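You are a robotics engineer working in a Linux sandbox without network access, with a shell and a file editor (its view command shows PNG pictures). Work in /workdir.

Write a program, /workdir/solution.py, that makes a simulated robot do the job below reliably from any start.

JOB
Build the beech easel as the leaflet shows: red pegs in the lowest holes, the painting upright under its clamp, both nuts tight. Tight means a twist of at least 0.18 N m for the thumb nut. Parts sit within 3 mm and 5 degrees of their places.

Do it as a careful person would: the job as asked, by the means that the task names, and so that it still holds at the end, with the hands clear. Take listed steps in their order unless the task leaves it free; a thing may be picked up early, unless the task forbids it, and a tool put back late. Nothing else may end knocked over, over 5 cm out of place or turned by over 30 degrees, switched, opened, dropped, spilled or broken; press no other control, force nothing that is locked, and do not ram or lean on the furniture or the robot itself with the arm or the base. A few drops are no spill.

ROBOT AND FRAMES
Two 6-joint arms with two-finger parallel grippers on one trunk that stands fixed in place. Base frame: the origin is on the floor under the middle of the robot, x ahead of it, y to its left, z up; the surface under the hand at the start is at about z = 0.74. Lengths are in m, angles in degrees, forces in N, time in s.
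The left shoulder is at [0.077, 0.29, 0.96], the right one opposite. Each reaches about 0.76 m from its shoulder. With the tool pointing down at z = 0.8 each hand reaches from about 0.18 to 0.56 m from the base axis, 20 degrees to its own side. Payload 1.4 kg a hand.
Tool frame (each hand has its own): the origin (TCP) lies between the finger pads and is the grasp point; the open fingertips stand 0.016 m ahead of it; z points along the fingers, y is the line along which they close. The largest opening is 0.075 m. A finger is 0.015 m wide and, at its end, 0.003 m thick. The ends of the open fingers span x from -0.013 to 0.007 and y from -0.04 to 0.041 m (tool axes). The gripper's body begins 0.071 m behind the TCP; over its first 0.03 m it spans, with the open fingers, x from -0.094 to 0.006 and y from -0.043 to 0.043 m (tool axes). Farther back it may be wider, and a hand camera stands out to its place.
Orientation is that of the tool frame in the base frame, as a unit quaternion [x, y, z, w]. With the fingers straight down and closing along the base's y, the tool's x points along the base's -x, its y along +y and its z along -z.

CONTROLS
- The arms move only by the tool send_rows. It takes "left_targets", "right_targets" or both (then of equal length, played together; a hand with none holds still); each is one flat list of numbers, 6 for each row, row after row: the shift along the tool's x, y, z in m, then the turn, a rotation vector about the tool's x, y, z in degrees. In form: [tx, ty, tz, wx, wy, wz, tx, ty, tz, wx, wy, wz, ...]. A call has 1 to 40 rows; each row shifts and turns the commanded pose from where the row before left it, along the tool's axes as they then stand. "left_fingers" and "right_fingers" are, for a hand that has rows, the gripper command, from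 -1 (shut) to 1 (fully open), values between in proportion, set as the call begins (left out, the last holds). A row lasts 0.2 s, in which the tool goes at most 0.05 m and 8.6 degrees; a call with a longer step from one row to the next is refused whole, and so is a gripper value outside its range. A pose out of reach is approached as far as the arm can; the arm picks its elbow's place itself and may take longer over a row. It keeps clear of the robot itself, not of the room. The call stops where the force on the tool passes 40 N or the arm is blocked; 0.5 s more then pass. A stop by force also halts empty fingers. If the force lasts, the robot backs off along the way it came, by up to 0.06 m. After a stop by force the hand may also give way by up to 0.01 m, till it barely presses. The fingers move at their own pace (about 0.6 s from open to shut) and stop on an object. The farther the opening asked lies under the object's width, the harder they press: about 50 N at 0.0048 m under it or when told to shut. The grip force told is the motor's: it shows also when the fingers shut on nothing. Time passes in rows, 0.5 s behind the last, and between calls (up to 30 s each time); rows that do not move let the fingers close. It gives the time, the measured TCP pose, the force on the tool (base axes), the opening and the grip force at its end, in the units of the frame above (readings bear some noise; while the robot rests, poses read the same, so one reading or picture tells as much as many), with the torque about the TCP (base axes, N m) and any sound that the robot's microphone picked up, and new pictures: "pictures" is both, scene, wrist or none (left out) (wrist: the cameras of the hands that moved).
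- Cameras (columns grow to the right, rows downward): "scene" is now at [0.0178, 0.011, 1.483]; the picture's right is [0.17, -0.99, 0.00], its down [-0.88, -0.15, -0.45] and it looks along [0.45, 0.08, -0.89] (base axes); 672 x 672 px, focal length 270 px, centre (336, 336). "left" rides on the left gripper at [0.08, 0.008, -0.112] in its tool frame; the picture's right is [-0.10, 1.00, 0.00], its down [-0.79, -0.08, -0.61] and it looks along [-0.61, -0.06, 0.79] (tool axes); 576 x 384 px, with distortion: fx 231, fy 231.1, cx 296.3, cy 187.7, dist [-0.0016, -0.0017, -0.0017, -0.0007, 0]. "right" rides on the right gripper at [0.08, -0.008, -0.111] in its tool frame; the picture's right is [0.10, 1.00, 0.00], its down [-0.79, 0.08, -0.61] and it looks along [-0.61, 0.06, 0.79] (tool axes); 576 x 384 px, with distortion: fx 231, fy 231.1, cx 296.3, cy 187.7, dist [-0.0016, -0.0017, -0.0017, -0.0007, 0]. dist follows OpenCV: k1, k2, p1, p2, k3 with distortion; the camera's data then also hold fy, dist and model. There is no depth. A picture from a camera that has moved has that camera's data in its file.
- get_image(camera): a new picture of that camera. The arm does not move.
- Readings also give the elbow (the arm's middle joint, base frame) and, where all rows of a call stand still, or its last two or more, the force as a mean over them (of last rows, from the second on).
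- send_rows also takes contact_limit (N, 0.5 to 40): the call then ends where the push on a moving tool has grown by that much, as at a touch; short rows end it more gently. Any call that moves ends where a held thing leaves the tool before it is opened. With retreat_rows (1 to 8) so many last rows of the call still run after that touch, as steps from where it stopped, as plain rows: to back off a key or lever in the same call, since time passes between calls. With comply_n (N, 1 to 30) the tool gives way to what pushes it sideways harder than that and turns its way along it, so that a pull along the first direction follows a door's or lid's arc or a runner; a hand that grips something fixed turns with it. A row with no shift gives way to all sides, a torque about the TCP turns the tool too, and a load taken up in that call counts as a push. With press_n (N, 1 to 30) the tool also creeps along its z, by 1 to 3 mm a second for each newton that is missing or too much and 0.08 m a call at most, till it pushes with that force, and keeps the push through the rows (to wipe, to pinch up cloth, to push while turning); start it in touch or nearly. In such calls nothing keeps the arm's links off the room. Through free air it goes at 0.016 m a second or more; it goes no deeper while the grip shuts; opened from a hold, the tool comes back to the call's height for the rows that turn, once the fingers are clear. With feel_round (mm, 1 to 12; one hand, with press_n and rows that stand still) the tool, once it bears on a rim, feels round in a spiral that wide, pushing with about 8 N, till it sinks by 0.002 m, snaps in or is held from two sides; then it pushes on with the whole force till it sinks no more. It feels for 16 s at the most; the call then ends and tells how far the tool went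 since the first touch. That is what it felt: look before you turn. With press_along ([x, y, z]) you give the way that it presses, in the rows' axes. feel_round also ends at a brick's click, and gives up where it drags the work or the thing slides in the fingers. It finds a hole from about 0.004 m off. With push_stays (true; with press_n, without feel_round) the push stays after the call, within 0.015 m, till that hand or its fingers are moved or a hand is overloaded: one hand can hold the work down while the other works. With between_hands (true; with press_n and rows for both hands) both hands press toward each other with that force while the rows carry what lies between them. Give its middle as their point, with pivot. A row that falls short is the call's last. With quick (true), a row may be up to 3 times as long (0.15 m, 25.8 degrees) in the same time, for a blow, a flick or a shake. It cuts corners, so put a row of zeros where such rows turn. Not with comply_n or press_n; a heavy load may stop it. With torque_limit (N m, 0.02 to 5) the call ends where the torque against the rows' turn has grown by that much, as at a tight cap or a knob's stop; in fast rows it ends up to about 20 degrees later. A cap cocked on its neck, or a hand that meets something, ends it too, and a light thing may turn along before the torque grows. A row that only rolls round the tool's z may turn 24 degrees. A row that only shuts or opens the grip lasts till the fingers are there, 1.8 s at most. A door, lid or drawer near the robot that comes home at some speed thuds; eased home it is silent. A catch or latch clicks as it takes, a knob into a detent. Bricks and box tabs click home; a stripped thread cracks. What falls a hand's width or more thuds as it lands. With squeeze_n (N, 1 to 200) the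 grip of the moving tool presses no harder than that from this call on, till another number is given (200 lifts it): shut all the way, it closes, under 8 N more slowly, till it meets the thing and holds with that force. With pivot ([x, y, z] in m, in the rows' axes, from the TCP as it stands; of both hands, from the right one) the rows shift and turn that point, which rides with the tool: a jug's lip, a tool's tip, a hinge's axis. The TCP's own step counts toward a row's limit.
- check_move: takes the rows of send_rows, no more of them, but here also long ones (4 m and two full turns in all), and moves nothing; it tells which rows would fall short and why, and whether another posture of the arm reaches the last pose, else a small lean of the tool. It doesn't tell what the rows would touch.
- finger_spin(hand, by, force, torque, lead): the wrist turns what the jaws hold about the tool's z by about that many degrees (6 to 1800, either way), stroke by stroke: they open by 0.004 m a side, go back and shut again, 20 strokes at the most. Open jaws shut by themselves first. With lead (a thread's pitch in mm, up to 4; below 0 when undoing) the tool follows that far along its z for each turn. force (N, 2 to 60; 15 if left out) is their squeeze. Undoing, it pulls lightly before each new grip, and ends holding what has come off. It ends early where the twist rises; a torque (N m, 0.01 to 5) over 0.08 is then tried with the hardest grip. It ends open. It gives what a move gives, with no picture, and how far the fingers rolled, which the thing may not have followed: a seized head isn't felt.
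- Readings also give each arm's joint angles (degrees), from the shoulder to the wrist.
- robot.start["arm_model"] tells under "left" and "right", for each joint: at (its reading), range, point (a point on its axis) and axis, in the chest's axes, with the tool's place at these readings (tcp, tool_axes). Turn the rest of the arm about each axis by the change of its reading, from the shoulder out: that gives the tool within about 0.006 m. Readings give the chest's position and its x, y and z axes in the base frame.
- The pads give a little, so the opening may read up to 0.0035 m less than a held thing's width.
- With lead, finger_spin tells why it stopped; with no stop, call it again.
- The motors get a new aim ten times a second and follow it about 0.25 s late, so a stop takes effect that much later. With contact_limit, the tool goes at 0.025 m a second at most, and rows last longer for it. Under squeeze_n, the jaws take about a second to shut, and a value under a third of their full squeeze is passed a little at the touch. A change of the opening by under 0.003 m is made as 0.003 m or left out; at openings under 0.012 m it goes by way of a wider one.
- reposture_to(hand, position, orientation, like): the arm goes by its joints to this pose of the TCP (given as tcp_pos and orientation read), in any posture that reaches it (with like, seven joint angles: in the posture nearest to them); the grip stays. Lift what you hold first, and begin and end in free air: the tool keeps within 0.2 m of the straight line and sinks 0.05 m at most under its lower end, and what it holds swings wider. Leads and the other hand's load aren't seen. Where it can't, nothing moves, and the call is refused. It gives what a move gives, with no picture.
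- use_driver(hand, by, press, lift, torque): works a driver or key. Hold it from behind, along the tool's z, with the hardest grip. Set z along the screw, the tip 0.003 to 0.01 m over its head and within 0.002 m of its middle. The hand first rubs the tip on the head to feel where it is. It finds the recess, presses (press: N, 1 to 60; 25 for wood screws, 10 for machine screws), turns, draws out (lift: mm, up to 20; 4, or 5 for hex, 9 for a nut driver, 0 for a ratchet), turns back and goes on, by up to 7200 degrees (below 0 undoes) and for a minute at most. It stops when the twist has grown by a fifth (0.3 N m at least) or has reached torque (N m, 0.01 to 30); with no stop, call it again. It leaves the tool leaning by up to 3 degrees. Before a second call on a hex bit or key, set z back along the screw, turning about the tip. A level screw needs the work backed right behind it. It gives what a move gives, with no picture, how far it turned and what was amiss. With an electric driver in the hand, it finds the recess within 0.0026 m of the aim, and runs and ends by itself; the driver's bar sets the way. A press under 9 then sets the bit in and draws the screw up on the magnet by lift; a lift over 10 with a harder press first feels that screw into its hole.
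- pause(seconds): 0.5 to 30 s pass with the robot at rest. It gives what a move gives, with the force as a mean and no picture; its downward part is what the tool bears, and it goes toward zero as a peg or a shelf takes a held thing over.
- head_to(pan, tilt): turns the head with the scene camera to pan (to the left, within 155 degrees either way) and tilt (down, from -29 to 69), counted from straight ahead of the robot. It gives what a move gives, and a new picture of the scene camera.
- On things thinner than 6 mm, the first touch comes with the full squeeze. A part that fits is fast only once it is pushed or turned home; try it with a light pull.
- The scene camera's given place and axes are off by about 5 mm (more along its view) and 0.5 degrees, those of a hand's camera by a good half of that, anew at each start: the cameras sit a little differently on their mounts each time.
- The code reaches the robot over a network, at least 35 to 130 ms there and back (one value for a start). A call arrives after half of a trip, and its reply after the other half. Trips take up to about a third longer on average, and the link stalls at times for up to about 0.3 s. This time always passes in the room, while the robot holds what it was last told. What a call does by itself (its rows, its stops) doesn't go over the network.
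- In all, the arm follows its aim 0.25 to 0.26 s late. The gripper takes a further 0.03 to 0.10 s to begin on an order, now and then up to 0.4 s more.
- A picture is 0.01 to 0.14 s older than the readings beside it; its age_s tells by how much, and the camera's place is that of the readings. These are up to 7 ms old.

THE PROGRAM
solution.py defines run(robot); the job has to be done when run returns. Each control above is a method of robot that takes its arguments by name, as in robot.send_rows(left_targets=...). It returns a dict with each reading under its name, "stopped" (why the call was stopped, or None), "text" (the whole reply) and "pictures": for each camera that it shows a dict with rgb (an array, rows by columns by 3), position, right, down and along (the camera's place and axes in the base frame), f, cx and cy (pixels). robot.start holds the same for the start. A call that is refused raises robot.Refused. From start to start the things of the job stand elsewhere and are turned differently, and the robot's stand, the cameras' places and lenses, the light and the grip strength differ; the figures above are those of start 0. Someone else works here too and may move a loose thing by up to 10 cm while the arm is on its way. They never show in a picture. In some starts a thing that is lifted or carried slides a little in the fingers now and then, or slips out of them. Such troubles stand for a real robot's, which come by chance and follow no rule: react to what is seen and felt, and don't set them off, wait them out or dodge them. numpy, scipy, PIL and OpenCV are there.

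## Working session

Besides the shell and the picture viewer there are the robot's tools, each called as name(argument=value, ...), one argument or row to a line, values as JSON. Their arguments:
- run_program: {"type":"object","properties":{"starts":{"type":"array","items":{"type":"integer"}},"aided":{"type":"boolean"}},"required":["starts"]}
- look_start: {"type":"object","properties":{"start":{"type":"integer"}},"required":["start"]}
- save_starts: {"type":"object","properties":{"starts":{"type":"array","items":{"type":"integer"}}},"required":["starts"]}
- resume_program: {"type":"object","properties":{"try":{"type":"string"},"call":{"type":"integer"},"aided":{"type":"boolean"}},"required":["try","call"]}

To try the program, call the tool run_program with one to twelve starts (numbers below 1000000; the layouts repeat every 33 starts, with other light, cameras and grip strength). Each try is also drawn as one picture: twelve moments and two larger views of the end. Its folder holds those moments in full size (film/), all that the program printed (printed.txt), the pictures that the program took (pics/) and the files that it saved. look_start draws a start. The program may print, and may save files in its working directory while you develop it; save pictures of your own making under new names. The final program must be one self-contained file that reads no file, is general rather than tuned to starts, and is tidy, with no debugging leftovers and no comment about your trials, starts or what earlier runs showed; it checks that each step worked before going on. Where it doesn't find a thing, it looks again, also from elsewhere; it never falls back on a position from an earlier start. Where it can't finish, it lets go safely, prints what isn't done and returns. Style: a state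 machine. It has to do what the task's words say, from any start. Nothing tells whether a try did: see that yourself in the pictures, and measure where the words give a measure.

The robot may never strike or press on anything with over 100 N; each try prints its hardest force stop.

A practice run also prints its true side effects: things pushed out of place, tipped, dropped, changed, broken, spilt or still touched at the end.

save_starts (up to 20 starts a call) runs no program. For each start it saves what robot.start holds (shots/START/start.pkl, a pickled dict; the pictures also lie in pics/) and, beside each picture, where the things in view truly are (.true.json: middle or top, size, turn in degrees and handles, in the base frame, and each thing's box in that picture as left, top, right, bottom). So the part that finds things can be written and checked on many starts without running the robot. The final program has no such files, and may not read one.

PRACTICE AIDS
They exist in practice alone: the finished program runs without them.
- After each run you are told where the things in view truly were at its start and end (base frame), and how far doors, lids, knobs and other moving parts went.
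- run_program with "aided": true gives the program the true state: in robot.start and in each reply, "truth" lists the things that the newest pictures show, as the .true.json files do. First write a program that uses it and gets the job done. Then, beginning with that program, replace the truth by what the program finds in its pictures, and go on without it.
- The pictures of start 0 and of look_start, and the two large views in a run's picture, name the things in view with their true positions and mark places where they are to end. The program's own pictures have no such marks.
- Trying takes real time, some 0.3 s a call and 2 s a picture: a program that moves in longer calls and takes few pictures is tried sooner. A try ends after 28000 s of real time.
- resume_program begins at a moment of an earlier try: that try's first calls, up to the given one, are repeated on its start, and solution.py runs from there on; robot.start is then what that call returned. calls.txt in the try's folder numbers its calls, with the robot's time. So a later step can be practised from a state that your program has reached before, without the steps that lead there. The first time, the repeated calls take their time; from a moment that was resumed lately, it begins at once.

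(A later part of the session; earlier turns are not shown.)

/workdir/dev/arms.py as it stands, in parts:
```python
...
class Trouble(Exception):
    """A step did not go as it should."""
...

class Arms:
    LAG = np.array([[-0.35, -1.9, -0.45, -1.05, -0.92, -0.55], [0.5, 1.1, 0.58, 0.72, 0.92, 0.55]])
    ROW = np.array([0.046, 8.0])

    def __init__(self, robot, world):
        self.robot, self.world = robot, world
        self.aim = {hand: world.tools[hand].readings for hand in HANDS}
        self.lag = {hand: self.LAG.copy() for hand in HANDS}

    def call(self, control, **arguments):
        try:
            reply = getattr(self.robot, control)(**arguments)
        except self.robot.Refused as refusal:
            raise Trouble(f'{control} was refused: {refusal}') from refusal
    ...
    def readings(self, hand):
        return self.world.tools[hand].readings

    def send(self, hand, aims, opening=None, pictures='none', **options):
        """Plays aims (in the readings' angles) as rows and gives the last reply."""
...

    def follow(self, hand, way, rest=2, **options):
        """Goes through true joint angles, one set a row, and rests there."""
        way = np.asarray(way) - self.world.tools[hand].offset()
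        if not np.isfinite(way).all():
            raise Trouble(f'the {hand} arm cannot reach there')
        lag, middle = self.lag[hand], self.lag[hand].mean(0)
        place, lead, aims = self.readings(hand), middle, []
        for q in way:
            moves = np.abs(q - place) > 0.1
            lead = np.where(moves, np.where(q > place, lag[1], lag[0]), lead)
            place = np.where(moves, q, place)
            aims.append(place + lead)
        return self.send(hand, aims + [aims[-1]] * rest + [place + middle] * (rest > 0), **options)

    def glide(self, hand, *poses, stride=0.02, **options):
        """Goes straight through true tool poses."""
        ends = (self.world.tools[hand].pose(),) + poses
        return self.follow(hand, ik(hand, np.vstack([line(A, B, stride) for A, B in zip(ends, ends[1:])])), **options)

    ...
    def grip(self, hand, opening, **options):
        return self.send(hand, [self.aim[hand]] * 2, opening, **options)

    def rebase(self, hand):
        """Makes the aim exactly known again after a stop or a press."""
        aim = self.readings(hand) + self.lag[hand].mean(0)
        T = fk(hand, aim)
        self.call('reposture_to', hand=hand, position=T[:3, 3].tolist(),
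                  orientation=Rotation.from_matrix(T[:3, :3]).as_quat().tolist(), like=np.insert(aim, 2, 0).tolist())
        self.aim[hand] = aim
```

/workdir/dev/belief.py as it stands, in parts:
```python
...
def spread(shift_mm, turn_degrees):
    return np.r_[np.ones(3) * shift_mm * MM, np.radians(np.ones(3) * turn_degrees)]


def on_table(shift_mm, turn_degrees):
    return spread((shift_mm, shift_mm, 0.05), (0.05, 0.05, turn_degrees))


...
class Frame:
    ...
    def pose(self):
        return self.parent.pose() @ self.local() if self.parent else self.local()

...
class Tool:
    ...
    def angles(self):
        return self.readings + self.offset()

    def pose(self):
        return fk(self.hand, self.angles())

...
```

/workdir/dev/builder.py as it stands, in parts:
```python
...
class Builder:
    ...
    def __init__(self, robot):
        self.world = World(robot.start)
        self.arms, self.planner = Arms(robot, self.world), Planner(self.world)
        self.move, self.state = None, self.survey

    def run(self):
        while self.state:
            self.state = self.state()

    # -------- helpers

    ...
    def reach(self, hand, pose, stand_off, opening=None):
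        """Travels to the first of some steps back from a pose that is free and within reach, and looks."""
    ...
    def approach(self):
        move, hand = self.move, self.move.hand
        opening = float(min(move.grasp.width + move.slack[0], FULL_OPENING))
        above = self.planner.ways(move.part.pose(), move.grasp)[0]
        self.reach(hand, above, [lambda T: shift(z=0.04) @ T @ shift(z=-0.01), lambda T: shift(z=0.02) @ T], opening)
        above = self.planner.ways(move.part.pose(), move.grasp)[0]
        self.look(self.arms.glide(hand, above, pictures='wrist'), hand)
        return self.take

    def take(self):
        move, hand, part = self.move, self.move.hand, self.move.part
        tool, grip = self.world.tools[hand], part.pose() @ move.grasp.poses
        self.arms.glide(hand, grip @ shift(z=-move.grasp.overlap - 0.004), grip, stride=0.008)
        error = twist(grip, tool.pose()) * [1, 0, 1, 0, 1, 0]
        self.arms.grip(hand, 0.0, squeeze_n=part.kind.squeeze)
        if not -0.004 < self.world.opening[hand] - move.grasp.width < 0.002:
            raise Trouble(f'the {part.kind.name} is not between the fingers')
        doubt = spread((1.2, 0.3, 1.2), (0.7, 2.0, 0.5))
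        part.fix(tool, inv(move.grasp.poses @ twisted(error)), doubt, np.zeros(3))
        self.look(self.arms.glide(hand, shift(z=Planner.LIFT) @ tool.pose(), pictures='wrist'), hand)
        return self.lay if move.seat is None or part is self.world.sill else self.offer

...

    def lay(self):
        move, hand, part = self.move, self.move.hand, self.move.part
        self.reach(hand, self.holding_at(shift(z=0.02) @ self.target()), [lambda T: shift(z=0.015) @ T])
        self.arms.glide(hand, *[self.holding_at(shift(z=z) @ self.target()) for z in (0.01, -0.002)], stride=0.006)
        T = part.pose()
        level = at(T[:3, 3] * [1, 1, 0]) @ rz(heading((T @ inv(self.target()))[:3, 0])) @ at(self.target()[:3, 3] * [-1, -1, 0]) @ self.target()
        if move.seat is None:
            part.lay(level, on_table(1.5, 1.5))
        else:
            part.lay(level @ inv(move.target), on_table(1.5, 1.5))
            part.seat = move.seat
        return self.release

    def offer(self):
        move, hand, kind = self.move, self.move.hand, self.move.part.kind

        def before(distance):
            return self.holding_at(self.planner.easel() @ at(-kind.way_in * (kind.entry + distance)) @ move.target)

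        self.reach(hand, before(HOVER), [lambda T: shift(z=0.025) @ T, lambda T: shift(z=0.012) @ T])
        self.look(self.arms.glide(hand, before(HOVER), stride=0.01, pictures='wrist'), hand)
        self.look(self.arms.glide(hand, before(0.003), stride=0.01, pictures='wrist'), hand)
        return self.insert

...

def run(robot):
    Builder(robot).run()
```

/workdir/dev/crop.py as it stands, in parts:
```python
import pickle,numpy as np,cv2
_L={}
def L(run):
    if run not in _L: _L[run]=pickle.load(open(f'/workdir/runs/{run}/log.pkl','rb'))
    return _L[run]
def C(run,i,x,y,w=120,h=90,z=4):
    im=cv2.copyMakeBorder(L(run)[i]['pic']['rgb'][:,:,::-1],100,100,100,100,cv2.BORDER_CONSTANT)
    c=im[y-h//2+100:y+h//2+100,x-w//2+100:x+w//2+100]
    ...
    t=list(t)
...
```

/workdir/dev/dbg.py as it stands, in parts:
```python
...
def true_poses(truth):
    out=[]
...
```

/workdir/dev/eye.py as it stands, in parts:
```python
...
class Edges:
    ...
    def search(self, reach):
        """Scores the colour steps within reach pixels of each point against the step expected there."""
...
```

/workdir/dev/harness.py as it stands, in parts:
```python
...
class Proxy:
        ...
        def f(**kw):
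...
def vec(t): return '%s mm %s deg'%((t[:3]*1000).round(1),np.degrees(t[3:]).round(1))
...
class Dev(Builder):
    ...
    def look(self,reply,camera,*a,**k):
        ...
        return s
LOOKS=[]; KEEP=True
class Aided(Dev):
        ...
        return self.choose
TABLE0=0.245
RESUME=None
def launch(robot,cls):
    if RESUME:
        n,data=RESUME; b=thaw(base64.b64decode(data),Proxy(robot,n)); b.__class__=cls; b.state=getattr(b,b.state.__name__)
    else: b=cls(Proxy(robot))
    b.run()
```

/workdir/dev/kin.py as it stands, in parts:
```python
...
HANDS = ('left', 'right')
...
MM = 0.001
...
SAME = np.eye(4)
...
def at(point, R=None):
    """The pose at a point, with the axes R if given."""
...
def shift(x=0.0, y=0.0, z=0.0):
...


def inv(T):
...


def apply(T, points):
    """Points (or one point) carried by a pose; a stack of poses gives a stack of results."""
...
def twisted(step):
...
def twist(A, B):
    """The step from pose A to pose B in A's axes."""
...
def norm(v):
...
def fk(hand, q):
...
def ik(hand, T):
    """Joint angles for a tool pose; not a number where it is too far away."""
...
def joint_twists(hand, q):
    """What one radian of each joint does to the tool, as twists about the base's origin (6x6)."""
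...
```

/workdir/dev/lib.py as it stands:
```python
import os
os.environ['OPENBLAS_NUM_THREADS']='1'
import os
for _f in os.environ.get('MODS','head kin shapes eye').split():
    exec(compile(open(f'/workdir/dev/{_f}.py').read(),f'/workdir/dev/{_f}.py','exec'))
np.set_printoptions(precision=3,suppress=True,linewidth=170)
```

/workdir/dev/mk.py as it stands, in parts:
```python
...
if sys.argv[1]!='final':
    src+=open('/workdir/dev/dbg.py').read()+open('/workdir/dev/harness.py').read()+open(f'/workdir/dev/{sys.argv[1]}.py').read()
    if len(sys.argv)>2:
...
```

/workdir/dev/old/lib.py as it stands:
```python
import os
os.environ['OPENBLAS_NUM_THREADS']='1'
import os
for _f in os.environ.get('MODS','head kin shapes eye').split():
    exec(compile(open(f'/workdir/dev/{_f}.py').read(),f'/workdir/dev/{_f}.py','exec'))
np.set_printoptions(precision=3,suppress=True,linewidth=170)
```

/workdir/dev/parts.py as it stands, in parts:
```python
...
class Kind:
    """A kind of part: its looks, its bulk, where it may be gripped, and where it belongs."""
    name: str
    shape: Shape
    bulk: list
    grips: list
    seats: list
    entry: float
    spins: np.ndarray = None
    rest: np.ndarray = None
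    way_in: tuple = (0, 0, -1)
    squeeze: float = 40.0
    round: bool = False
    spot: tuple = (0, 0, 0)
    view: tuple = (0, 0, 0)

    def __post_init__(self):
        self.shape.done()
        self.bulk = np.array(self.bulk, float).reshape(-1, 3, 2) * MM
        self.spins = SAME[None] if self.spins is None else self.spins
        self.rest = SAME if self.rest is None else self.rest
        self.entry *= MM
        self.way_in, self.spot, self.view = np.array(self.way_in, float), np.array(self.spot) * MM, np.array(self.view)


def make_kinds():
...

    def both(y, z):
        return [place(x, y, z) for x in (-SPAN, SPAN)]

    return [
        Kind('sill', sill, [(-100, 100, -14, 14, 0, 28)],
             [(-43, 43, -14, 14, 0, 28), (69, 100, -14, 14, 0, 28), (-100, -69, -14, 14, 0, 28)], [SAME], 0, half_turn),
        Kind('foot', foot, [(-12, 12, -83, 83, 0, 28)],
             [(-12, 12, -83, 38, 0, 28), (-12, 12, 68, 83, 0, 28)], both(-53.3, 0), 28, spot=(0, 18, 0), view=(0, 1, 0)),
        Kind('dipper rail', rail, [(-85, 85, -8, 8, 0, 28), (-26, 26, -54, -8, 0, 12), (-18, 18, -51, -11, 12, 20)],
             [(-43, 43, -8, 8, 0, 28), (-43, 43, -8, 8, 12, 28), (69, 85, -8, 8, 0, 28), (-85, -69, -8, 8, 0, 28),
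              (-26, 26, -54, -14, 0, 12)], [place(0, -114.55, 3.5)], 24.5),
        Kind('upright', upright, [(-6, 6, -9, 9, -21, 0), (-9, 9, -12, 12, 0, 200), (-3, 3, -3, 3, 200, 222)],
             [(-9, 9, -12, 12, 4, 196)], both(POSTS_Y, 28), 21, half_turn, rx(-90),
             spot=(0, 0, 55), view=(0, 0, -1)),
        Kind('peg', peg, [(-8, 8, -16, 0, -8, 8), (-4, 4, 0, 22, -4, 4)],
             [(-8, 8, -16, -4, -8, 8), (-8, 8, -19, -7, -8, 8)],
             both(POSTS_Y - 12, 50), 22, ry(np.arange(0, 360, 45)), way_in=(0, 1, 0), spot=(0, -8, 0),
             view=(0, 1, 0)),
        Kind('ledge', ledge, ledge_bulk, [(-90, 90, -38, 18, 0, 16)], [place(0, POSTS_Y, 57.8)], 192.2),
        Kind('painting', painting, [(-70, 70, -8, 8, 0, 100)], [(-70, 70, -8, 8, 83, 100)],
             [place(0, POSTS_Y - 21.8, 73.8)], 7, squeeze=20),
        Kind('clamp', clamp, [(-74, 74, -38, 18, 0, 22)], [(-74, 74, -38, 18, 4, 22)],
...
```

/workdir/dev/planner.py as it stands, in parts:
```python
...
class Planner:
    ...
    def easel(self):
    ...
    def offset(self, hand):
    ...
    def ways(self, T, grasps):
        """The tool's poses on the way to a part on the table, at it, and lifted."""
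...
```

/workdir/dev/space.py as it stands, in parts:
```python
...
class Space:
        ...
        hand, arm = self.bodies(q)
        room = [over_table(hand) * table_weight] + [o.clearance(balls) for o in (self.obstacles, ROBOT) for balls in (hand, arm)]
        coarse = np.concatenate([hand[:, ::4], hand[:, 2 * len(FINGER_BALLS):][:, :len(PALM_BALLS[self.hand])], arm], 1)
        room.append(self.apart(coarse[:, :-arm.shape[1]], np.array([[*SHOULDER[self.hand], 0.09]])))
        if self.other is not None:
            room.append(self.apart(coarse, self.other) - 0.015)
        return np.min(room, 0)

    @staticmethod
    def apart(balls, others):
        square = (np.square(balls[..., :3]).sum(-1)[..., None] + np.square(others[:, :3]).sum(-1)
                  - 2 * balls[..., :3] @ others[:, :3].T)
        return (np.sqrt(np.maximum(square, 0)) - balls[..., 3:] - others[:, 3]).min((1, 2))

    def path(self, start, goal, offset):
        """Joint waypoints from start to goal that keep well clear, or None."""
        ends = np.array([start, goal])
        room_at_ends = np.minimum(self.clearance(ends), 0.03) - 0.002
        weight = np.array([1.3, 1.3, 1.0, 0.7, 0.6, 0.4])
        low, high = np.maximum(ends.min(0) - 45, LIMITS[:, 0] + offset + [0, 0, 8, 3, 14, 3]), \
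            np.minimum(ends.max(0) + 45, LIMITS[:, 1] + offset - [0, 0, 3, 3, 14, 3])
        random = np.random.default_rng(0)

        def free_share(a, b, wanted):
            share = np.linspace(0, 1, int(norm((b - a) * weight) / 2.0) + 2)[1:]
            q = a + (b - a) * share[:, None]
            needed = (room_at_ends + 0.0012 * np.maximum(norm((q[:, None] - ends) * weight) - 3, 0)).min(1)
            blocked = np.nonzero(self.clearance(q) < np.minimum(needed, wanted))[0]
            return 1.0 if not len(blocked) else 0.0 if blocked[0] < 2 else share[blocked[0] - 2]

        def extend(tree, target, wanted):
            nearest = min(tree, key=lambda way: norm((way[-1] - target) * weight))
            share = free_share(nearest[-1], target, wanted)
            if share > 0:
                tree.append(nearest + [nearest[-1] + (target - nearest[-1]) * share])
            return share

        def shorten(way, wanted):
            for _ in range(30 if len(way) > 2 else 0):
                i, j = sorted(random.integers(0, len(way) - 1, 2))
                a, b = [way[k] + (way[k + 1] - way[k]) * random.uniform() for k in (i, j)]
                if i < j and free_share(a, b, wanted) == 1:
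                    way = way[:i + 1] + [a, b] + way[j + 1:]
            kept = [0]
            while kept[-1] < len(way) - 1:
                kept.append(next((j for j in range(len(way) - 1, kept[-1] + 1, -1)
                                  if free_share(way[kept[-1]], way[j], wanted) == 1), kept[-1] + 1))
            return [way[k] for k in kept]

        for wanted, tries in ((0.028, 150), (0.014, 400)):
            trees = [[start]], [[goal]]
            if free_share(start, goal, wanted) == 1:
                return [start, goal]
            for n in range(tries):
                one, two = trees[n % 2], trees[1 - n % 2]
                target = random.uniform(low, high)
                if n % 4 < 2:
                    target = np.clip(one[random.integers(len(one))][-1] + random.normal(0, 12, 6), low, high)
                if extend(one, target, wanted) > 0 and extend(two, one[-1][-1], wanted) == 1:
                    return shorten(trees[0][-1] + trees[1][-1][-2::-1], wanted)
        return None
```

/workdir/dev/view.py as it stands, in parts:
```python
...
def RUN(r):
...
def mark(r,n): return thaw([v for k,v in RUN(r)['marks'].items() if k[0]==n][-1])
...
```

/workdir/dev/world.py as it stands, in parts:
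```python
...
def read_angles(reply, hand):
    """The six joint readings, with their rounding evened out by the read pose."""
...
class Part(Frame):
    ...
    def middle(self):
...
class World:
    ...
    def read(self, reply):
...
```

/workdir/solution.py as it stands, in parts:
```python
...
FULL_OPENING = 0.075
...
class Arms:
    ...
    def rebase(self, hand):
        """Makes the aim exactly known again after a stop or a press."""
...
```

```bash
cd /workdir/dev; python3 - <<'E'
s=open('arms.py').read()
s=s.replace('''    LAG = np.array([[-0.35, -1.9, -0.45, -1.05, -0.92, -0.55], [0.5, 1.1, 0.58, 0.72, 0.92, 0.55]])
    ROW = np.array([0.046, 8.0])
''','''    ROW = np.array([0.046, 8.0])
    SAG = np.array([0.0, -0.13, -0.17, 0.0, 0.0, 0.0])
    SCATTER = np.array([0.1, 0.18, 0.24, 0.2, 0.12, 0.14])
''')
s=s.replace('''        self.lag = {hand: self.LAG.copy() for hand in HANDS}
''','''        self.learned = {hand: np.zeros((2, 6)) for hand in HANDS}
''')
a=s.index('    def follow('); b=s.index('    def glide(')
s=s[:a]+'''    @staticmethod
    def friction(q):
        return np.array([0.5, 1.15 + 0.96 * math.sin(math.radians(q[1])), 1.05, 1.22, 1.14, 0.82])

    def follow(self, hand, way, rest=2, learn=True, **options):
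        """Goes through true joint angles, one set a row, and rests there."""
        way = np.asarray(way) - self.world.tools[hand].offset()
        if not np.isfinite(way).all():
            raise Trouble(f'the {hand} arm cannot reach there')
        start, learned, joints = self.readings(hand), self.learned[hand], np.arange(6)
        learned *= math.exp(-norm(way[-1] - start) / 80)
        place, sense, aims = start, np.zeros(6, int), []
        for q in way:
            moves = np.abs(q - place) > 0.1
            sense, place = np.where(moves, np.sign(q - place).astype(int), sense), np.where(moves, q, place)
            aims.append(place + self.SAG + sense * (self.friction(q) + learned[sense.clip(0), joints]))
        reply = self.send(hand, aims + [aims[-1]] * rest + [place + self.SAG] * (rest > 0), **options)
        if learn and rest and not reply['stopped']:
            short = sense * (place - self.readings(hand))
            learned[sense.clip(0), joints] += np.where(np.abs(self.readings(hand) - start) > 0.15, 0.6, 0.4) * short
            np.clip(learned, -0.5 * self.friction(place), 0.8 * self.friction(place), out=learned)
        return reply

    def nudge(self, hand, pose, tolerance, point):
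        """The small move of a few joints that best brings the tool to a pose, or None if there is no gain.

        The tolerance is a matrix that turns an error (a twist about the point, in the base's axes) into a cost.
        """
        tool = self.world.tools[hand]
        J = joint_twists(hand, tool.angles())
        J[:3] += np.cross(J[3:].T, point).T
        J = tolerance @ J * math.radians(1)
        wanted = tolerance @ twist(SAME, inv(at(point)) @ pose @ inv(tool.pose()) @ at(point))
        options = [(wanted @ wanted - 1.0, None)]
        for count in range(1, 7):
            for joints in map(list, itertools.combinations(range(6), count)):
                change = np.zeros(6)
                change[joints] = np.linalg.lstsq(J[:, joints], wanted, rcond=None)[0]
                change = np.sign(change) * np.maximum(np.abs(change), 0.3 * self.friction(tool.angles()))
                cost = np.square(J @ change - wanted).sum() + np.square(J * self.SCATTER)[:, joints].sum()
                options.append((cost, change))
        return min(options, key=lambda option: option[0])[1]

    def settle(self, hand, pose, tolerance, point=None, tries=4):
        tool = self.world.tools[hand]
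        for _ in range(tries):
            change = self.nudge(hand, pose, tolerance, pose[:3, 3] if point is None else point)
            if change is None:
                break
            self.follow(hand, [tool.angles() + change], rest=3)

'''+s[b:]
s=s.replace("aim = self.readings(hand) + self.lag[hand].mean(0)","aim = self.readings(hand) + self.SAG")
s=s.replace('''class Arms:''','''def within(axes, shift_mm, turn_degrees):
    """A tolerance along and about the axes of a pose."""
    return np.kron(np.eye(2), axes[:3, :3].T) / spread(shift_mm, turn_degrees)[:, None]


class Arms:''')
open('arms.py','w').write(s)
s=open('builder.py').read()
s=s.replace('''        error = twist(grip, tool.pose())''','''        self.arms.settle(hand, grip, within(grip, (1.5, 1.5, 1.0), 1.5))
        error = twist(grip, tool.pose())''')
s=s.replace('''        self.look(self.arms.glide(hand, before(0.003), stride=0.01, pictures='wrist'), hand)
''','''        self.arms.settle(hand, before(0.004), self.snug(), self.mouth())
        self.look(self.arms.grip(hand, None, pictures='wrist'), hand)
        self.arms.settle(hand, before(0.004), self.snug(), self.mouth())
''')
s=s.replace('''    def lay(self):''','''    def snug(self):
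        return within(self.planner.easel(), 0.5 + 1.0 * np.abs(self.move.part.kind.way_in), (0.8, 0.8, 0.4))

    def mouth(self):
        return apply(self.move.part.pose(), self.move.part.kind.mouth)

    def lay(self):''')
s=s.replace("for z in (0.01, -0.002)], stride=0.006)","for z in (0.01, -0.002)], stride=0.006, learn=False)")
open('builder.py','w').write(s)
s=open('parts.py').read()
s=s.replace("    view: tuple = (0, 0, 0)\n","    view: tuple = (0, 0, 0)\n    mouth: tuple = (0, 0, 0)\n")
s=s.replace("        self.way_in, self.spot, self.view = np.array(self.way_in, float), np.array(self.spot) * MM, np.array(self.view)","        self.way_in, self.view = np.array(self.way_in, float), np.array(self.view)\n        self.spot, self.mouth = np.array(self.spot) * MM, np.array(self.mouth) * MM")
s=s.replace("spot=(0, 18, 0), view=(0, 1, 0))","spot=(0, 18, 0), view=(0, 1, 0),\n             mouth=(0, 53.3, 0))").replace("spot=(0, 0, 55), view=(0, 0, -1))","spot=(0, 0, 55), view=(0, 0, -1), mouth=(0, 0, -21))").replace("             view=(0, 1, 0)),","             view=(0, 1, 0), mouth=(0, 22, 0)),")
open('parts.py','w').write(s)
s=open('harness.py').read()
s=s.replace("LOOKS=[]; KEEP=True",'''_settle=Arms.settle
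def settle(self,hand,pose,tolerance,point=None,**k):
    t=self.world.tools[hand]; p=pose[:3,3] if point is None else point; out=[]; f=self.follow
    def err(): return (tolerance@twist(SAME,inv(at(p))@pose@inv(t.pose())@at(p)))
    out.append(err()); n=self.robot.n
    def g(*a,**kk): r=f(*a,**kk); out.append(err()); return r
    self.follow=g
    try: r=_settle(self,hand,pose,tolerance,point,**k)
    finally: del self.follow
    print('  settle',' '.join('%.1f'%norm(e) for e in out),out[-1].round(1)); return r
Arms.settle=settle
LOOKS=[]; KEEP=True''')
open('harness.py','w').write(s)
E
cd ..; python3 dev/mk.py e1
```

```text
(no output)
```

run_program(
  starts=[0],
  aided=true,
)

```text
start 0: the program ran to its end; ended at 37 s after 13 calls; force stops 0; side effects: ea post0 is still touched; picture: runs/015_start0/film.png
truly, at the start (base frame, m): easel sill middle [0.465, -0.088, 0.754], turned 79.0 degrees; easel foot middle [0.364, 0.382, 0.754], turned -140.0 degrees; easel foot middle [0.373, -0.097, 0.754], turned -171.0 degrees; dipper rail middle [0.264, -0.058, 0.754], turned -69.0 degrees; dipper cup middle [0.3, -0.282, 0.757], turned -91.0 degrees; easel upright middle [0.495, 0.245, 0.752], turned -91.0 degrees; ledge peg middle [0.3, 0.157, 0.748], turned -100.0 degrees; easel upright middle [0.496, 0.285, 0.752], turned -90.0 degrees; ledge peg middle [0.343, 0.198, 0.748], turned -107.0 degrees; easel ledge middle [0.613, -0.152, 0.751], turned 174.0 degrees; small canvas painting middle [0.595, 0.383, 0.79], turned -51.0 degrees; canvas clamp middle [0.425, -0.281, 0.751], turned -1.0 degrees; head rail middle [0.471, 0.126, 0.746], turned 130.0 degrees; thumb nut middle [0.552, -0.073, 0.749], turned -55.0 degrees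; thumb nut middle [0.545, -0.253, 0.749], turned -137.0 degrees
truly, at the end (base frame, m): easel sill middle [0.465, -0.088, 0.754], turned 79.0 degrees; easel foot middle [0.364, 0.382, 0.754], turned -140.0 degrees; easel foot middle [0.373, -0.097, 0.754], turned -171.0 degrees; dipper rail middle [0.264, -0.058, 0.754], turned -69.0 degrees; dipper cup middle [0.3, -0.282, 0.757], turned -91.0 degrees; easel upright middle [0.561, 0.225, 0.753], turned -93.0 degrees; ledge peg middle [0.3, 0.157, 0.748], turned -100.0 degrees; easel upright middle [0.496, 0.285, 0.752], turned -90.0 degrees; ledge peg middle [0.343, 0.198, 0.748], turned -107.0 degrees; easel ledge middle [0.613, -0.152, 0.751], turned 174.0 degrees; small canvas painting middle [0.595, 0.383, 0.79], turned -51.0 degrees; canvas clamp middle [0.425, -0.281, 0.751], turned -1.0 degrees; head rail middle [0.471, 0.126, 0.746], turned 130.0 degrees; thumb nut middle [0.552, -0.073, 0.749], turned -55.0 degrees; thumb nut middle [0.545, -0.253, 0.749], turned -137.0 degrees; leaflet middle [0.819, 0.03, 0.873], turned -90.0 degrees
#0 0s survey 
  look#5  
site [0.3  0.16] 180.0
#5 14s choose 
#5 14s approach upright left seat None
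  look#6 upri:0.82 upri[0.2 0.8 0. ]
  look#7 upri:0.00 pain:0.43 upri[ -0.8 -39.1   0. ]
#7 26s take upright left seat None
  settle 19.6 19.8 19.9 19.6 19.7 [-1.   1.3 19.6 -0.3  0.4 -0.1]
Traceback (most recent call last):
  File "solution.py", line 1772, in run
    self.step()
    ~~~~~~~~~^^
  File "solution.py", line 1775, in step
    def step(self): self.state=self.state()
                               ~~~~~~~~~~^^
  File "solution.py", line 1623, in take
    raise Trouble(f'the {part.kind.name} is not between the fingers')
<run_path>.Trouble: the upright is not between the fingers
```

```bash
cd /workdir/dev; python3 - <<'E'
s=open('builder.py').read()
s=s.replace('''        self.reach(hand, above, [lambda T: shift(z=0.04) @ T @ shift(z=-0.01), lambda T: shift(z=0.02) @ T], opening)
        above = self.planner.ways(move.part.pose(), move.grasp)[0]
        self.look(self.arms.glide(hand, above, pictures='wrist'), hand)
        return self.take
''','''        seen = self.reach(hand, above, [lambda T: shift(z=0.04) @ T @ shift(z=-0.01), lambda T: shift(z=0.02) @ T], opening)
        if seen.get(move.part, 1) > 0.28:
            above = self.planner.ways(move.part.pose(), move.grasp)[0]
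            seen = self.look(self.arms.glide(hand, above, pictures='wrist'), hand)
        return self.take if seen.get(move.part, 1) > 0.28 else self.search
''')
open('builder.py','w').write(s)
s=open('harness.py').read()
s=s.replace("TABLE0=0.245",'''    def search(self):
        w,p=self.world,self.move.part
        c=[T for k,T in true_poses(self.arms.robot.truth) if k is p.kind]
        o=[q for q in w.parts if q.kind is p.kind and q is not p]
        if o: c=[T for T in c if norm(apply(T,p.kind.shape.middle)-o[0].middle())>0.01]
        p.lay(c[0],on_table(1.5,1 if not p.kind.round else 0.01)); return self.choose
TABLE0=0.245''')
open('harness.py','w').write(s)
E
cd ..; python3 dev/mk.py e1
```

```text
(no output)
```

run_program(
  starts=[0],
  aided=true,
)

```text
start 0: the program ran to its end; ended at 145 s after 50 calls; force stops 0; side effects: none; picture: runs/016_start0/film.png
truly, at the start (base frame, m): easel sill middle [0.465, -0.088, 0.754], turned 79.0 degrees; easel foot middle [0.364, 0.382, 0.754], turned -140.0 degrees; easel foot middle [0.373, -0.097, 0.754], turned -171.0 degrees; dipper rail middle [0.264, -0.058, 0.754], turned -69.0 degrees; dipper cup middle [0.3, -0.282, 0.757], turned -91.0 degrees; easel upright middle [0.495, 0.245, 0.752], turned -91.0 degrees; ledge peg middle [0.3, 0.157, 0.748], turned -100.0 degrees; easel upright middle [0.496, 0.285, 0.752], turned -90.0 degrees; ledge peg middle [0.343, 0.198, 0.748], turned -107.0 degrees; easel ledge middle [0.613, -0.152, 0.751], turned 174.0 degrees; small canvas painting middle [0.595, 0.383, 0.79], turned -51.0 degrees; canvas clamp middle [0.425, -0.281, 0.751], turned -1.0 degrees; head rail middle [0.471, 0.126, 0.746], turned 130.0 degrees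; thumb nut middle [0.552, -0.073, 0.749], turned -55.0 degrees; thumb nut middle [0.545, -0.253, 0.749], turned -137.0 degrees
truly, at the end (base frame, m): easel sill middle [0.465, -0.088, 0.754], turned 79.0 degrees; easel foot middle [0.364, 0.382, 0.754], turned -140.0 degrees; easel foot middle [0.373, -0.097, 0.754], turned -171.0 degrees; dipper rail middle [0.264, -0.058, 0.754], turned -69.0 degrees; dipper cup middle [0.3, -0.282, 0.757], turned -91.0 degrees; easel upright middle [0.418, 0.418, 0.752], turned 30.0 degrees; ledge peg middle [0.421, -0.008, 0.748], turned -160.0 degrees; easel upright middle [0.496, 0.285, 0.752], turned -90.0 degrees; ledge peg middle [0.271, -0.153, 0.748], turned 180.0 degrees; easel ledge middle [0.613, -0.152, 0.751], turned 174.0 degrees; small canvas painting middle [0.595, 0.383, 0.79], turned -51.0 degrees; canvas clamp middle [0.425, -0.281, 0.751], turned -1.0 degrees; head rail middle [0.476, 0.125, 0.746], turned 129.0 degrees; thumb nut middle [0.552, -0.073, 0.749], turned -55.0 degrees; thumb nut middle [0.545, -0.253, 0.749], turned -137.0 degrees; leaflet middle [0.819, 0.03, 0.873], turned -90.0 degrees
upri:0.95 upri[-0.5  0.7 -0.2]
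#10 32s lay upright left seat None
  look#11 upri:0.92 upri[ 0.7  0.3 -0.1]
#12 43s release upright left seat None
  look#14 upri:0.98 upri[0.7 0.9 0.1]
#14 46s choose 
#15 52s approach peg right seat None
  look#17 peg:0.79 peg[-0.8 -0.3 -0. ]
  look#18 peg:0.75 peg[-0.9 -0.5 -0. ]
#18 66s take peg right seat None
  settle 2.2 2.7 2.0 1.3 [-0.1  1.  -0.5 -0.2 -0.5 -0.2]
  look#24 peg:0.72 peg[-1.9 -1.1 -1.7]
#24 76s lay peg right seat None
  look#25 peg:0.79 peg[-0.5  0.4 -1.9]
#26 84s release peg right seat None
  look#28 peg:0.78 peg[ 0.3 -0.3 -0. ]
#28 86s choose 
#30 98s approach peg left seat None
  look#31 peg:0.80 peg[ 0.8  0.7 -0. ]
  look#32 peg:0.79 peg[ 0.9  0.8 -0.1]
#32 105s take peg left seat None
  settle 2.1 2.1 2.0 1.9 1.8 [-1.7 -0.5  0.4 -0.1 -0.1  0. ]
  look#39 peg:0.64 peg[ 2.   0.4 -1.1]
#39 117s lay peg left seat None
  look#40 peg:0.44 peg[-1.6 -1.8 -1. ]
#41 126s release peg left seat None
  look#43 peg:0.60 peg[-1.4 -1.2 -0. ]
#43 128s choose 
#43 128s approach head rail left seat None
  look#44 head:0.96 cup:0.41 head[ 3.   0.3 -0.1]
  look#45 head:0.96 head[ 3.3  0.3 -0.1]
#45 136s take head rail left seat None
  settle 1.6 1.4 1.1 [-1.   0.2  0.5 -0.1 -0.1  0.1]
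  #50 stopped in row 5 (left hand): the held thing left the tool; the commanded pose is now the measured one
Traceback (most recent call last):
  File "solution.py", line 1773, in run
    self.step()
    ~~~~~~~~~^^
  File "solution.py", line 1776, in step
    def step(self): self.state=self.state()
                               ~~~~~~~~~~^^
  File "solution.py", line 1627, in take
    self.look(self.arms.glide(hand, shift(z=Planner.LIFT) @ tool.pose(), pictures='wrist'), hand)
              ~~~~~~~~~~~~~~~^^^^^^^^^^^^^^^^^^^^^^^^^^^^^^^^^^^^^^^^^^^^^^^^^^^^^^^^^^^^^
  File "solution.py", line 1518, in glide
    return self.follow(hand, ik(hand, np.vstack([line(A, B, stride) for A, B in zip(ends, ends[1:])])), **options)
           ~~~~~~~~~~~^^^^^^^^^^^^^^^^^^^^^^^^^^^^^^^^^^^^^^^^^^^^^^^^^^^^^^^^^^^^^^^^^^^^^^^^^^^^^^^^^^^^^^^^^^^^
  File "solution.py", line 1480, in follow
    reply = self.send(hand, aims + [aims[-1]] * rest + [place + self.SAG] * (rest > 0), **options)
  File "solution.py", line 1460, in send
    raise Trouble(f'the {hand} arm stopped: {reply["stopped"] or "out of reach"}')
<run_path>.Trouble: the left arm stopped: stopped in row 5 (left hand): the held thing left the tool; the commanded pose is now the measured one
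```

```bash
cd /workdir/dev; python3 view.py 016_start0 24 40 45 50 2>&1 | tail -1;  python3 view.py 016_start0 24 39 40 45 zoom; python3 - <<'E'
from view import *
b=mark('016_start0',45); m=b.move; t=b.world.tools['left']
print(m.grasp.poses*[1,1,1,1000], m.grasp.width, m.grasp.overlap, m.slack)
g=m.part.pose()@m.grasp.poses
for n,c,kw,r in RUN('016_start0')['log'][-6:]:
    q=read_angles(r,'left'); T=fk('left',q+t.offset()); print(n,q,T[:3,3]*1000,vec(twist(g,T)), r['left_opening'],r['left_grasp_force'],r['left_wrist_force'])
for n,c,kw,r in RUN('016_start0')['log']:
    if 'squeeze_n' in kw: print(n,[ (r[h+'_opening'],r[h+'_grasp_force']) for h in HANDS if h+'_targets' in kw],r['time_s'])
print(t.offset())
E
```

```text
IndexError: list index out of range
[[   0.996   -0.       0.087   -0.784]
 [   0.      -1.       0.       0.   ]
 [   0.087   -0.      -0.996   19.462]
 [   0.       0.       0.    1000.   ]] 0.024 0.009034378537890127 (np.float64(0.016), np.float64(0.016))
45 [ 24.912  69.268  45.082  72.999  90.29  -23.993] [473.691 125.932 775.64 ] [  2.3  -0.7 -16.1] mm [ 0.4  0.4 -0.1] deg 0.04 0.1 [-0.7, 0.1, -0.5]
46 [ 24.919  69.815  47.705  69.596  90.672 -24.028] [472.953 127.48  759.677] [ 2.6 -0.3 -0.1] mm [-0.1  0.4 -0.1] deg 0.0402 0.4 [0.3, -0.4, 0.8]
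47 [ 24.899  69.947  47.424  69.814  90.346 -23.998] [472.682 126.719 759.678] [ 2.1 -1.  -0.1] mm [ 0.2  0.3 -0.2] deg 0.04 0.0 [-2.5, 1.4, -0.7]
48 [ 24.895  69.976  47.371  69.776  90.351 -24.002] [473.002 126.615 759.594] [ 1.9 -0.8 -0.1] mm [ 0.2  0.2 -0.2] deg 0.04 0.1 [-2.8, 1.7, 0.0]
49 [ 24.831  69.935  47.421  69.715  90.293 -24.009] [473.247 126.873 759.654] [ 1.9 -0.4 -0.1] mm [ 0.3  0.2 -0.2] deg 0.0231 39.2 [-1.0, 0.0, 0.5]
50 [ 24.832  66.409  44.891  74.678  90.402 -24.006] [476.459 125.666 799.467] [  2.4   1.3 -40. ] mm [-0.3 -0.8 -0.3] deg 0.0025 0.1 [0.8, -0.5, -0.5]
9 [(0.0177, 41.0)] 29.9
23 [(0.0152, 33.9)] 74.8
38 [(0.0151, 33.4)] 115.3
49 [(0.0231, 39.2)] 143.3
[ 0.914 -2.394  3.92  -3.793  1.613 -0.187]
```

View /tmp/a.png

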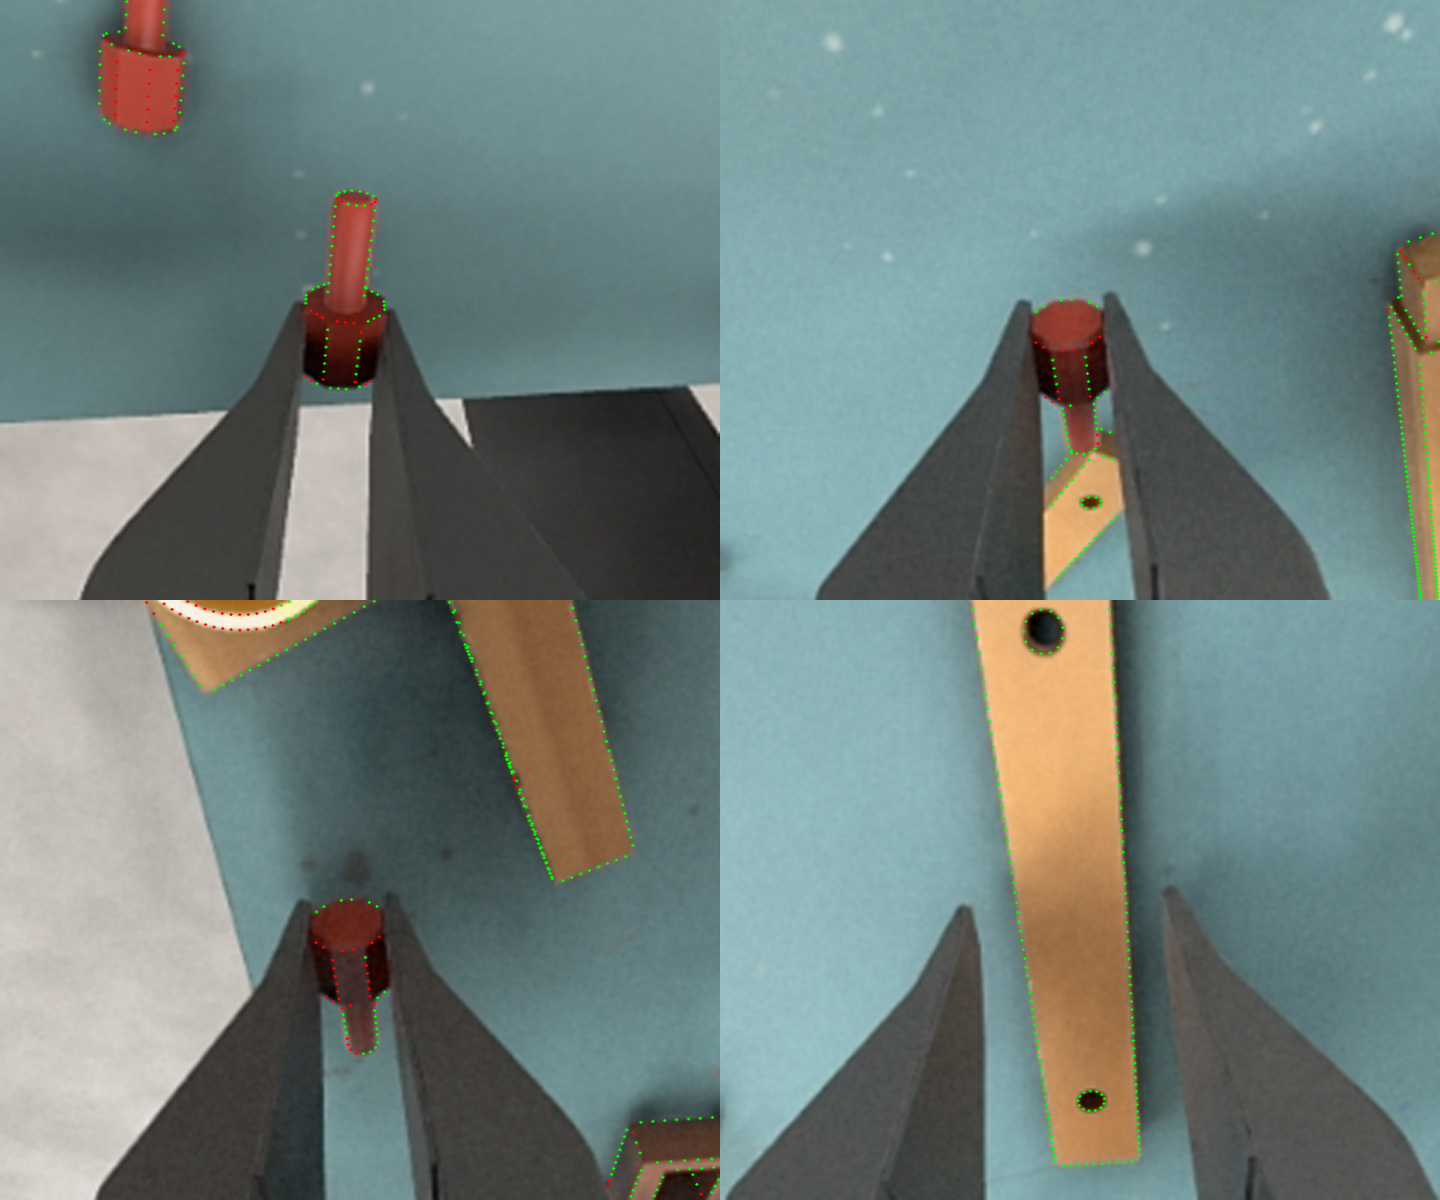

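```bash
cd /workdir/dev; python3 - <<'E'
s=open('builder.py').read()
s=s.replace('''            self.state = self.state()

''','''            self.step()

    def step(self):
        try:
            self.state = self.state()
        except Trouble as trouble:
            print(f'Trouble: {trouble}.')
            self.troubles += 1
            self.state = self.recover if self.troubles < 4 else None

''')
s=s.replace("        self.move, self.state = None, self.survey\n","        self.move, self.state, self.troubles = None, self.survey, 0\n")
s=s.replace('''

def run(robot):''','''
    def recover(self):
        move, hand, part = self.move, self.move.hand, self.move.part
        tool = self.world.tools[hand]
        if self.world.opening[hand] < move.grasp.width - 0.004:
            part.lay(part.pose(), on_table(20, 20))
        self.arms.grip(hand, float(min(move.grasp.width + move.slack[0], FULL_OPENING)))
        self.arms.glide(hand, shift(z=0.03) @ tool.pose())
        self.arms.rebase(hand)
        self.arms.grip(hand, None, pictures='wrist')
        return self.search


def run(robot):''')
open('builder.py','w').write(s)
s=open('harness.py').read()
s=s.replace("    def step(self): self.state=self.state()\n","")
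open('harness.py','w').write(s)
E
cd ..; python3 dev/mk.py e1 016_start0 43 choose; python3 - <<'E'
import re
s=open('/workdir/solution.py').read(); print(len(s))
E
sed -i "s/    else: b=cls(Proxy(robot))/        if not hasattr(b,'troubles'): b.troubles=0\n    else: b=cls(Proxy(robot))/" dev/harness.py;  python3 dev/mk.py e1 016_start0 43 choose
```

```text
(43, 'choose')
263106
(43, 'choose')
```

resume_program(
  try="016_start0",
  call=43,
  aided=true,
)

```text
start 0: the program ran to its end; ended at 251 s after 50 calls; force stops 0; side effects: ea foot1 is still touched; picture: runs/017_start0/film.png
truly, at the start (base frame, m): easel sill middle [0.465, -0.088, 0.754], turned 79.0 degrees; easel foot middle [0.364, 0.382, 0.754], turned -140.0 degrees; easel foot middle [0.373, -0.097, 0.754], turned -171.0 degrees; dipper rail middle [0.264, -0.058, 0.754], turned -69.0 degrees; dipper cup middle [0.3, -0.282, 0.757], turned -91.0 degrees; easel upright middle [0.495, 0.245, 0.752], turned -91.0 degrees; ledge peg middle [0.3, 0.157, 0.748], turned -100.0 degrees; easel upright middle [0.496, 0.285, 0.752], turned -90.0 degrees; ledge peg middle [0.343, 0.198, 0.748], turned -107.0 degrees; easel ledge middle [0.613, -0.152, 0.751], turned 174.0 degrees; small canvas painting middle [0.595, 0.383, 0.79], turned -51.0 degrees; canvas clamp middle [0.425, -0.281, 0.751], turned -1.0 degrees; head rail middle [0.471, 0.126, 0.746], turned 130.0 degrees; thumb nut middle [0.552, -0.073, 0.749], turned -55.0 degrees; thumb nut middle [0.545, -0.253, 0.749], turned -137.0 degrees
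truly, at the end (base frame, m): easel sill middle [0.3, 0.161, 0.754], turned 90.0 degrees; easel foot middle [0.364, 0.382, 0.754], turned -140.0 degrees; easel foot middle [0.351, 0.104, 0.782], turned 91.0 degrees; dipper rail middle [0.264, -0.058, 0.754], turned -69.0 degrees; dipper cup middle [0.3, -0.282, 0.757], turned -91.0 degrees; easel upright middle [0.418, 0.418, 0.752], turned 30.0 degrees; ledge peg middle [0.421, -0.008, 0.748], turned -160.0 degrees; easel upright middle [0.496, 0.285, 0.752], turned -90.0 degrees; easel ledge middle [0.613, -0.152, 0.751], turned 174.0 degrees; small canvas painting middle [0.595, 0.383, 0.79], turned -51.0 degrees; canvas clamp middle [0.425, -0.281, 0.751], turned -1.0 degrees; head rail middle [0.541, 0.12, 0.746], turned 61.0 degrees; thumb nut middle [0.552, -0.073, 0.749], turned -55.0 degrees; thumb nut middle [0.545, -0.253, 0.749], turned -137.0 degrees
#43 128s choose 
#43 128s approach head rail left seat None
  look#44 head:0.94 cup:0.41 head[ 3.2  0.3 -0.1]
  look#45 head:0.96 head[ 3.3  0.3 -0.1]
#45 137s take head rail left seat None
  settle 0.9 [-0.1 -0.3  0.8  0.1 -0.1 -0.1]
  #48 stopped in row 5 (left hand): the held thing left the tool; the commanded pose is now the measured one
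Trouble: the left arm stopped: stopped in row 5 (left hand): the held thing left the tool; the commanded pose is now the measured one.
#48 143s recover head rail left seat None
#52 147s search head rail left seat None
#52 147s choose 
#52 147s approach head rail left seat None
  look#53 head:0.99 head[3.4 0.8 0. ]
  look#54 head:0.97 head[3.5 0.7 0. ]
#54 152s take head rail left seat None
  settle 1.4 [-0.1  0.1  1.4  0.1 -0.  -0.2]
  look#57 head:0.88 head[3.5 0.1 0.9]
#57 157s lay head rail left seat None
  look#58 head:0.87 head[ 4.6 -0.6 -0.3]
#59 164s release head rail left seat None
  look#61 head:0.95 head[ 4.7 -0.5  0. ]
#61 167s choose 
#63 179s approach sill right seat 0
  look#64 sill:0.94 sill[ 1.5 -1.5 -0.1]
  look#65 sill:0.94 sill[ 1.5 -1.5 -0.1]
#65 189s take sill right seat 0
  settle 2.6 1.7 [ 0.4 -0.5 -1.5 -0.1 -0.2 -0.1]
  look#69 sill:0.94 sill[ 1.9 -1.3 -0.3]
#69 197s lay sill right seat 0
  look#70 sill:0.92 pain:0.36 sill[ 3.1 -0.7  0.6]
#71 205s release sill right seat 0
  look#73 sill:0.94 pain:0.39 sill[3.4 0.8 0. ]
#73 208s choose 
#73 208s approach foot right seat 0
  look#74 foot:0.95 pain:0.38 sill[3.2 0.8 0. ] foot[ 1.1 -1.6  0. ]
  look#75 foot:0.93 sill[3.2 0.8 0. ] foot[ 1.1 -1.6  0. ]
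#75 216s take foot right seat 0
  settle 1.7 2.7 2.3 1.6 1.4 [ 0.6 -0.9  0.7  0.4  0.3  0.1]
  look#82 foot:0.90 sill[3.2 0.7 0. ] foot[ 1.5 -1.2  0.1]
#82 228s offer foot right seat 0
  look#83 foot:0.90 sill[3.1 0.7 0. ] foot[ 2.1 -0.1  0.1]
  look#84 foot:0.87 sill[3.1 0.7 0. ] foot[ 2.5 -0.   0.4]
  settle 9.8 9.2 4.8 8.7 5.7 [-3.3  1.6 -4.3 -0.  -0.6  0.4]
  look#89 foot:0.89 sill[3.1 0.7 0. ] foot[ 2.2 -0.8 -0.1]
  settle 8.0 5.7 12.9 13.9 7.1 [ 3.2 -6.1  1.4 -0.8  0.3 -0.4]
#93 251s insert foot right seat 0
```

```bash
cd /workdir/dev; python3 - <<'E'
from view import *
b=mark('017_start0',82); aim=b.arms.aim['right']; A=fk('right',aim); q0=b.world.tools['right'].readings
for n,c,kw,r in RUN('017_start0')['log']:
    if n<=82: continue
    rows=np.array(kw['right_targets']).reshape(-1,6)/[1,1,1,57.29578,57.29578,57.29578]; P=[]
    for x in rows: A=A@twisted(x); P.append(A)
    a=ik('right',np.array(P)); q=read_angles(r,'right')
    print(n,'want',a[-1]-Arms.SAG-q0,'got',q-q0,'lead',a[-2]-q,r['right_wrist_force'],r['right_tcp_pos']); q0=q
print(q)
E
```

```text
83 want [ 16.25   30.99  -62.664  31.65    0.901 115.59 ] got [ 16.38   31.415 -63.689  32.302   0.654 115.668] lead [ 0.367  1.465 -0.134  0.534  1.45   0.704] [-0.1, 0.0, -1.4] [0.3282, 0.1136, 0.8264]
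84 want [-0.497 -0.255  6.152 -6.365 -1.108 -0.451] got [-0.253  0.061  5.567 -6.229 -1.443 -0.483] lead [-0.801 -2.451  1.445 -1.352 -0.759 -0.832] [2.6, 3.9, -0.3] [0.3273, 0.1157, 0.8021]
85 want [ 0.     0.    -0.     0.     1.463  0.246] got [ 0.216 -0.006 -0.801  0.218  1.304  0.412] lead [-0.216 -0.124  0.631 -0.218  1.484  0.579] [-1.2, -0.8, -0.8] [0.3305, 0.1172, 0.8048]
86 want [-0.865  0.932 -0.     0.    -1.588 -0.808] got [-0.62   1.137 -0.082  0.099 -1.588 -0.597] lead [-0.939  1.477 -0.088 -0.099 -0.903 -1.054] [-2.0, -2.5, -1.5] [0.3294, 0.114, 0.7966]
87 want [ 0.    -0.     0.    -0.     0.693  0.246] got [ 0.084  0.029 -0.976  0.207  0.477  0.515] lead [-0.084 -0.159  0.806 -0.207  1.626  0.383] [-1.5, -2.0, -0.7] [0.332, 0.1167, 0.8]
88 want [ 0.    -0.     0.     0.858  0.529 -0.   ] got [ 0.    -0.004 -1.313  1.882  0.405 -0.002] lead [-0.    -0.126  1.143 -0.158  1.66   0.002] [-3.1, -3.3, -0.6] [0.3318, 0.1145, 0.8057]
89 want [-0.     0.004  1.313 -1.023  0.125  0.002] got [ 0.002 -0.002  0.006  0.006 -0.    -0.   ] lead [-0.002 -0.124  1.137 -1.03   0.125  0.002] [-3.7, -4.4, -0.5] [0.3317, 0.1144, 0.8057]
90 want [ 0.     0.804  0.    -0.    -0.61  -0.246] got [ 0.019  1.686 -1.611  0.495 -0.586 -0.041] lead [-0.019  0.695  1.441 -0.495 -0.935 -1.17 ] [0.0, -0.1, -1.8] [0.3306, 0.1159, 0.7988]
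91 want [ 0.    -0.     0.     0.492 -0.    -0.397] got [ 0.006  0.01  -2.19   1.509 -0.036 -0.477] lead [-0.006 -0.14   2.02  -0.394  0.036 -0.965] [-3.2, -5.2, -0.6] [0.3324, 0.1183, 0.8081]
92 want [ 0.     1.205 -0.     0.366 -0.    -0.   ] got [ 0.025  0.988 -1.803  1.003  0.055  0.011] lead [-0.025  1.297  1.633 -0.017 -0.055 -0.011] [-1.8, -2.8, -0.2] [0.3328, 0.1191, 0.8075]
93 want [ 0.    -5.236 12.349 -7.563 -0.    -0.   ] got [-0.007 -4.725 11.881 -7.415 -0.137  0.048] lead [ 0.007 -2.737  1.594 -1.426  0.137 -0.048] [3.0, 4.0, -0.5] [0.3267, 0.1114, 0.7962]
[52.751 64.787 47.096 66.598 89.587 53.845]
```

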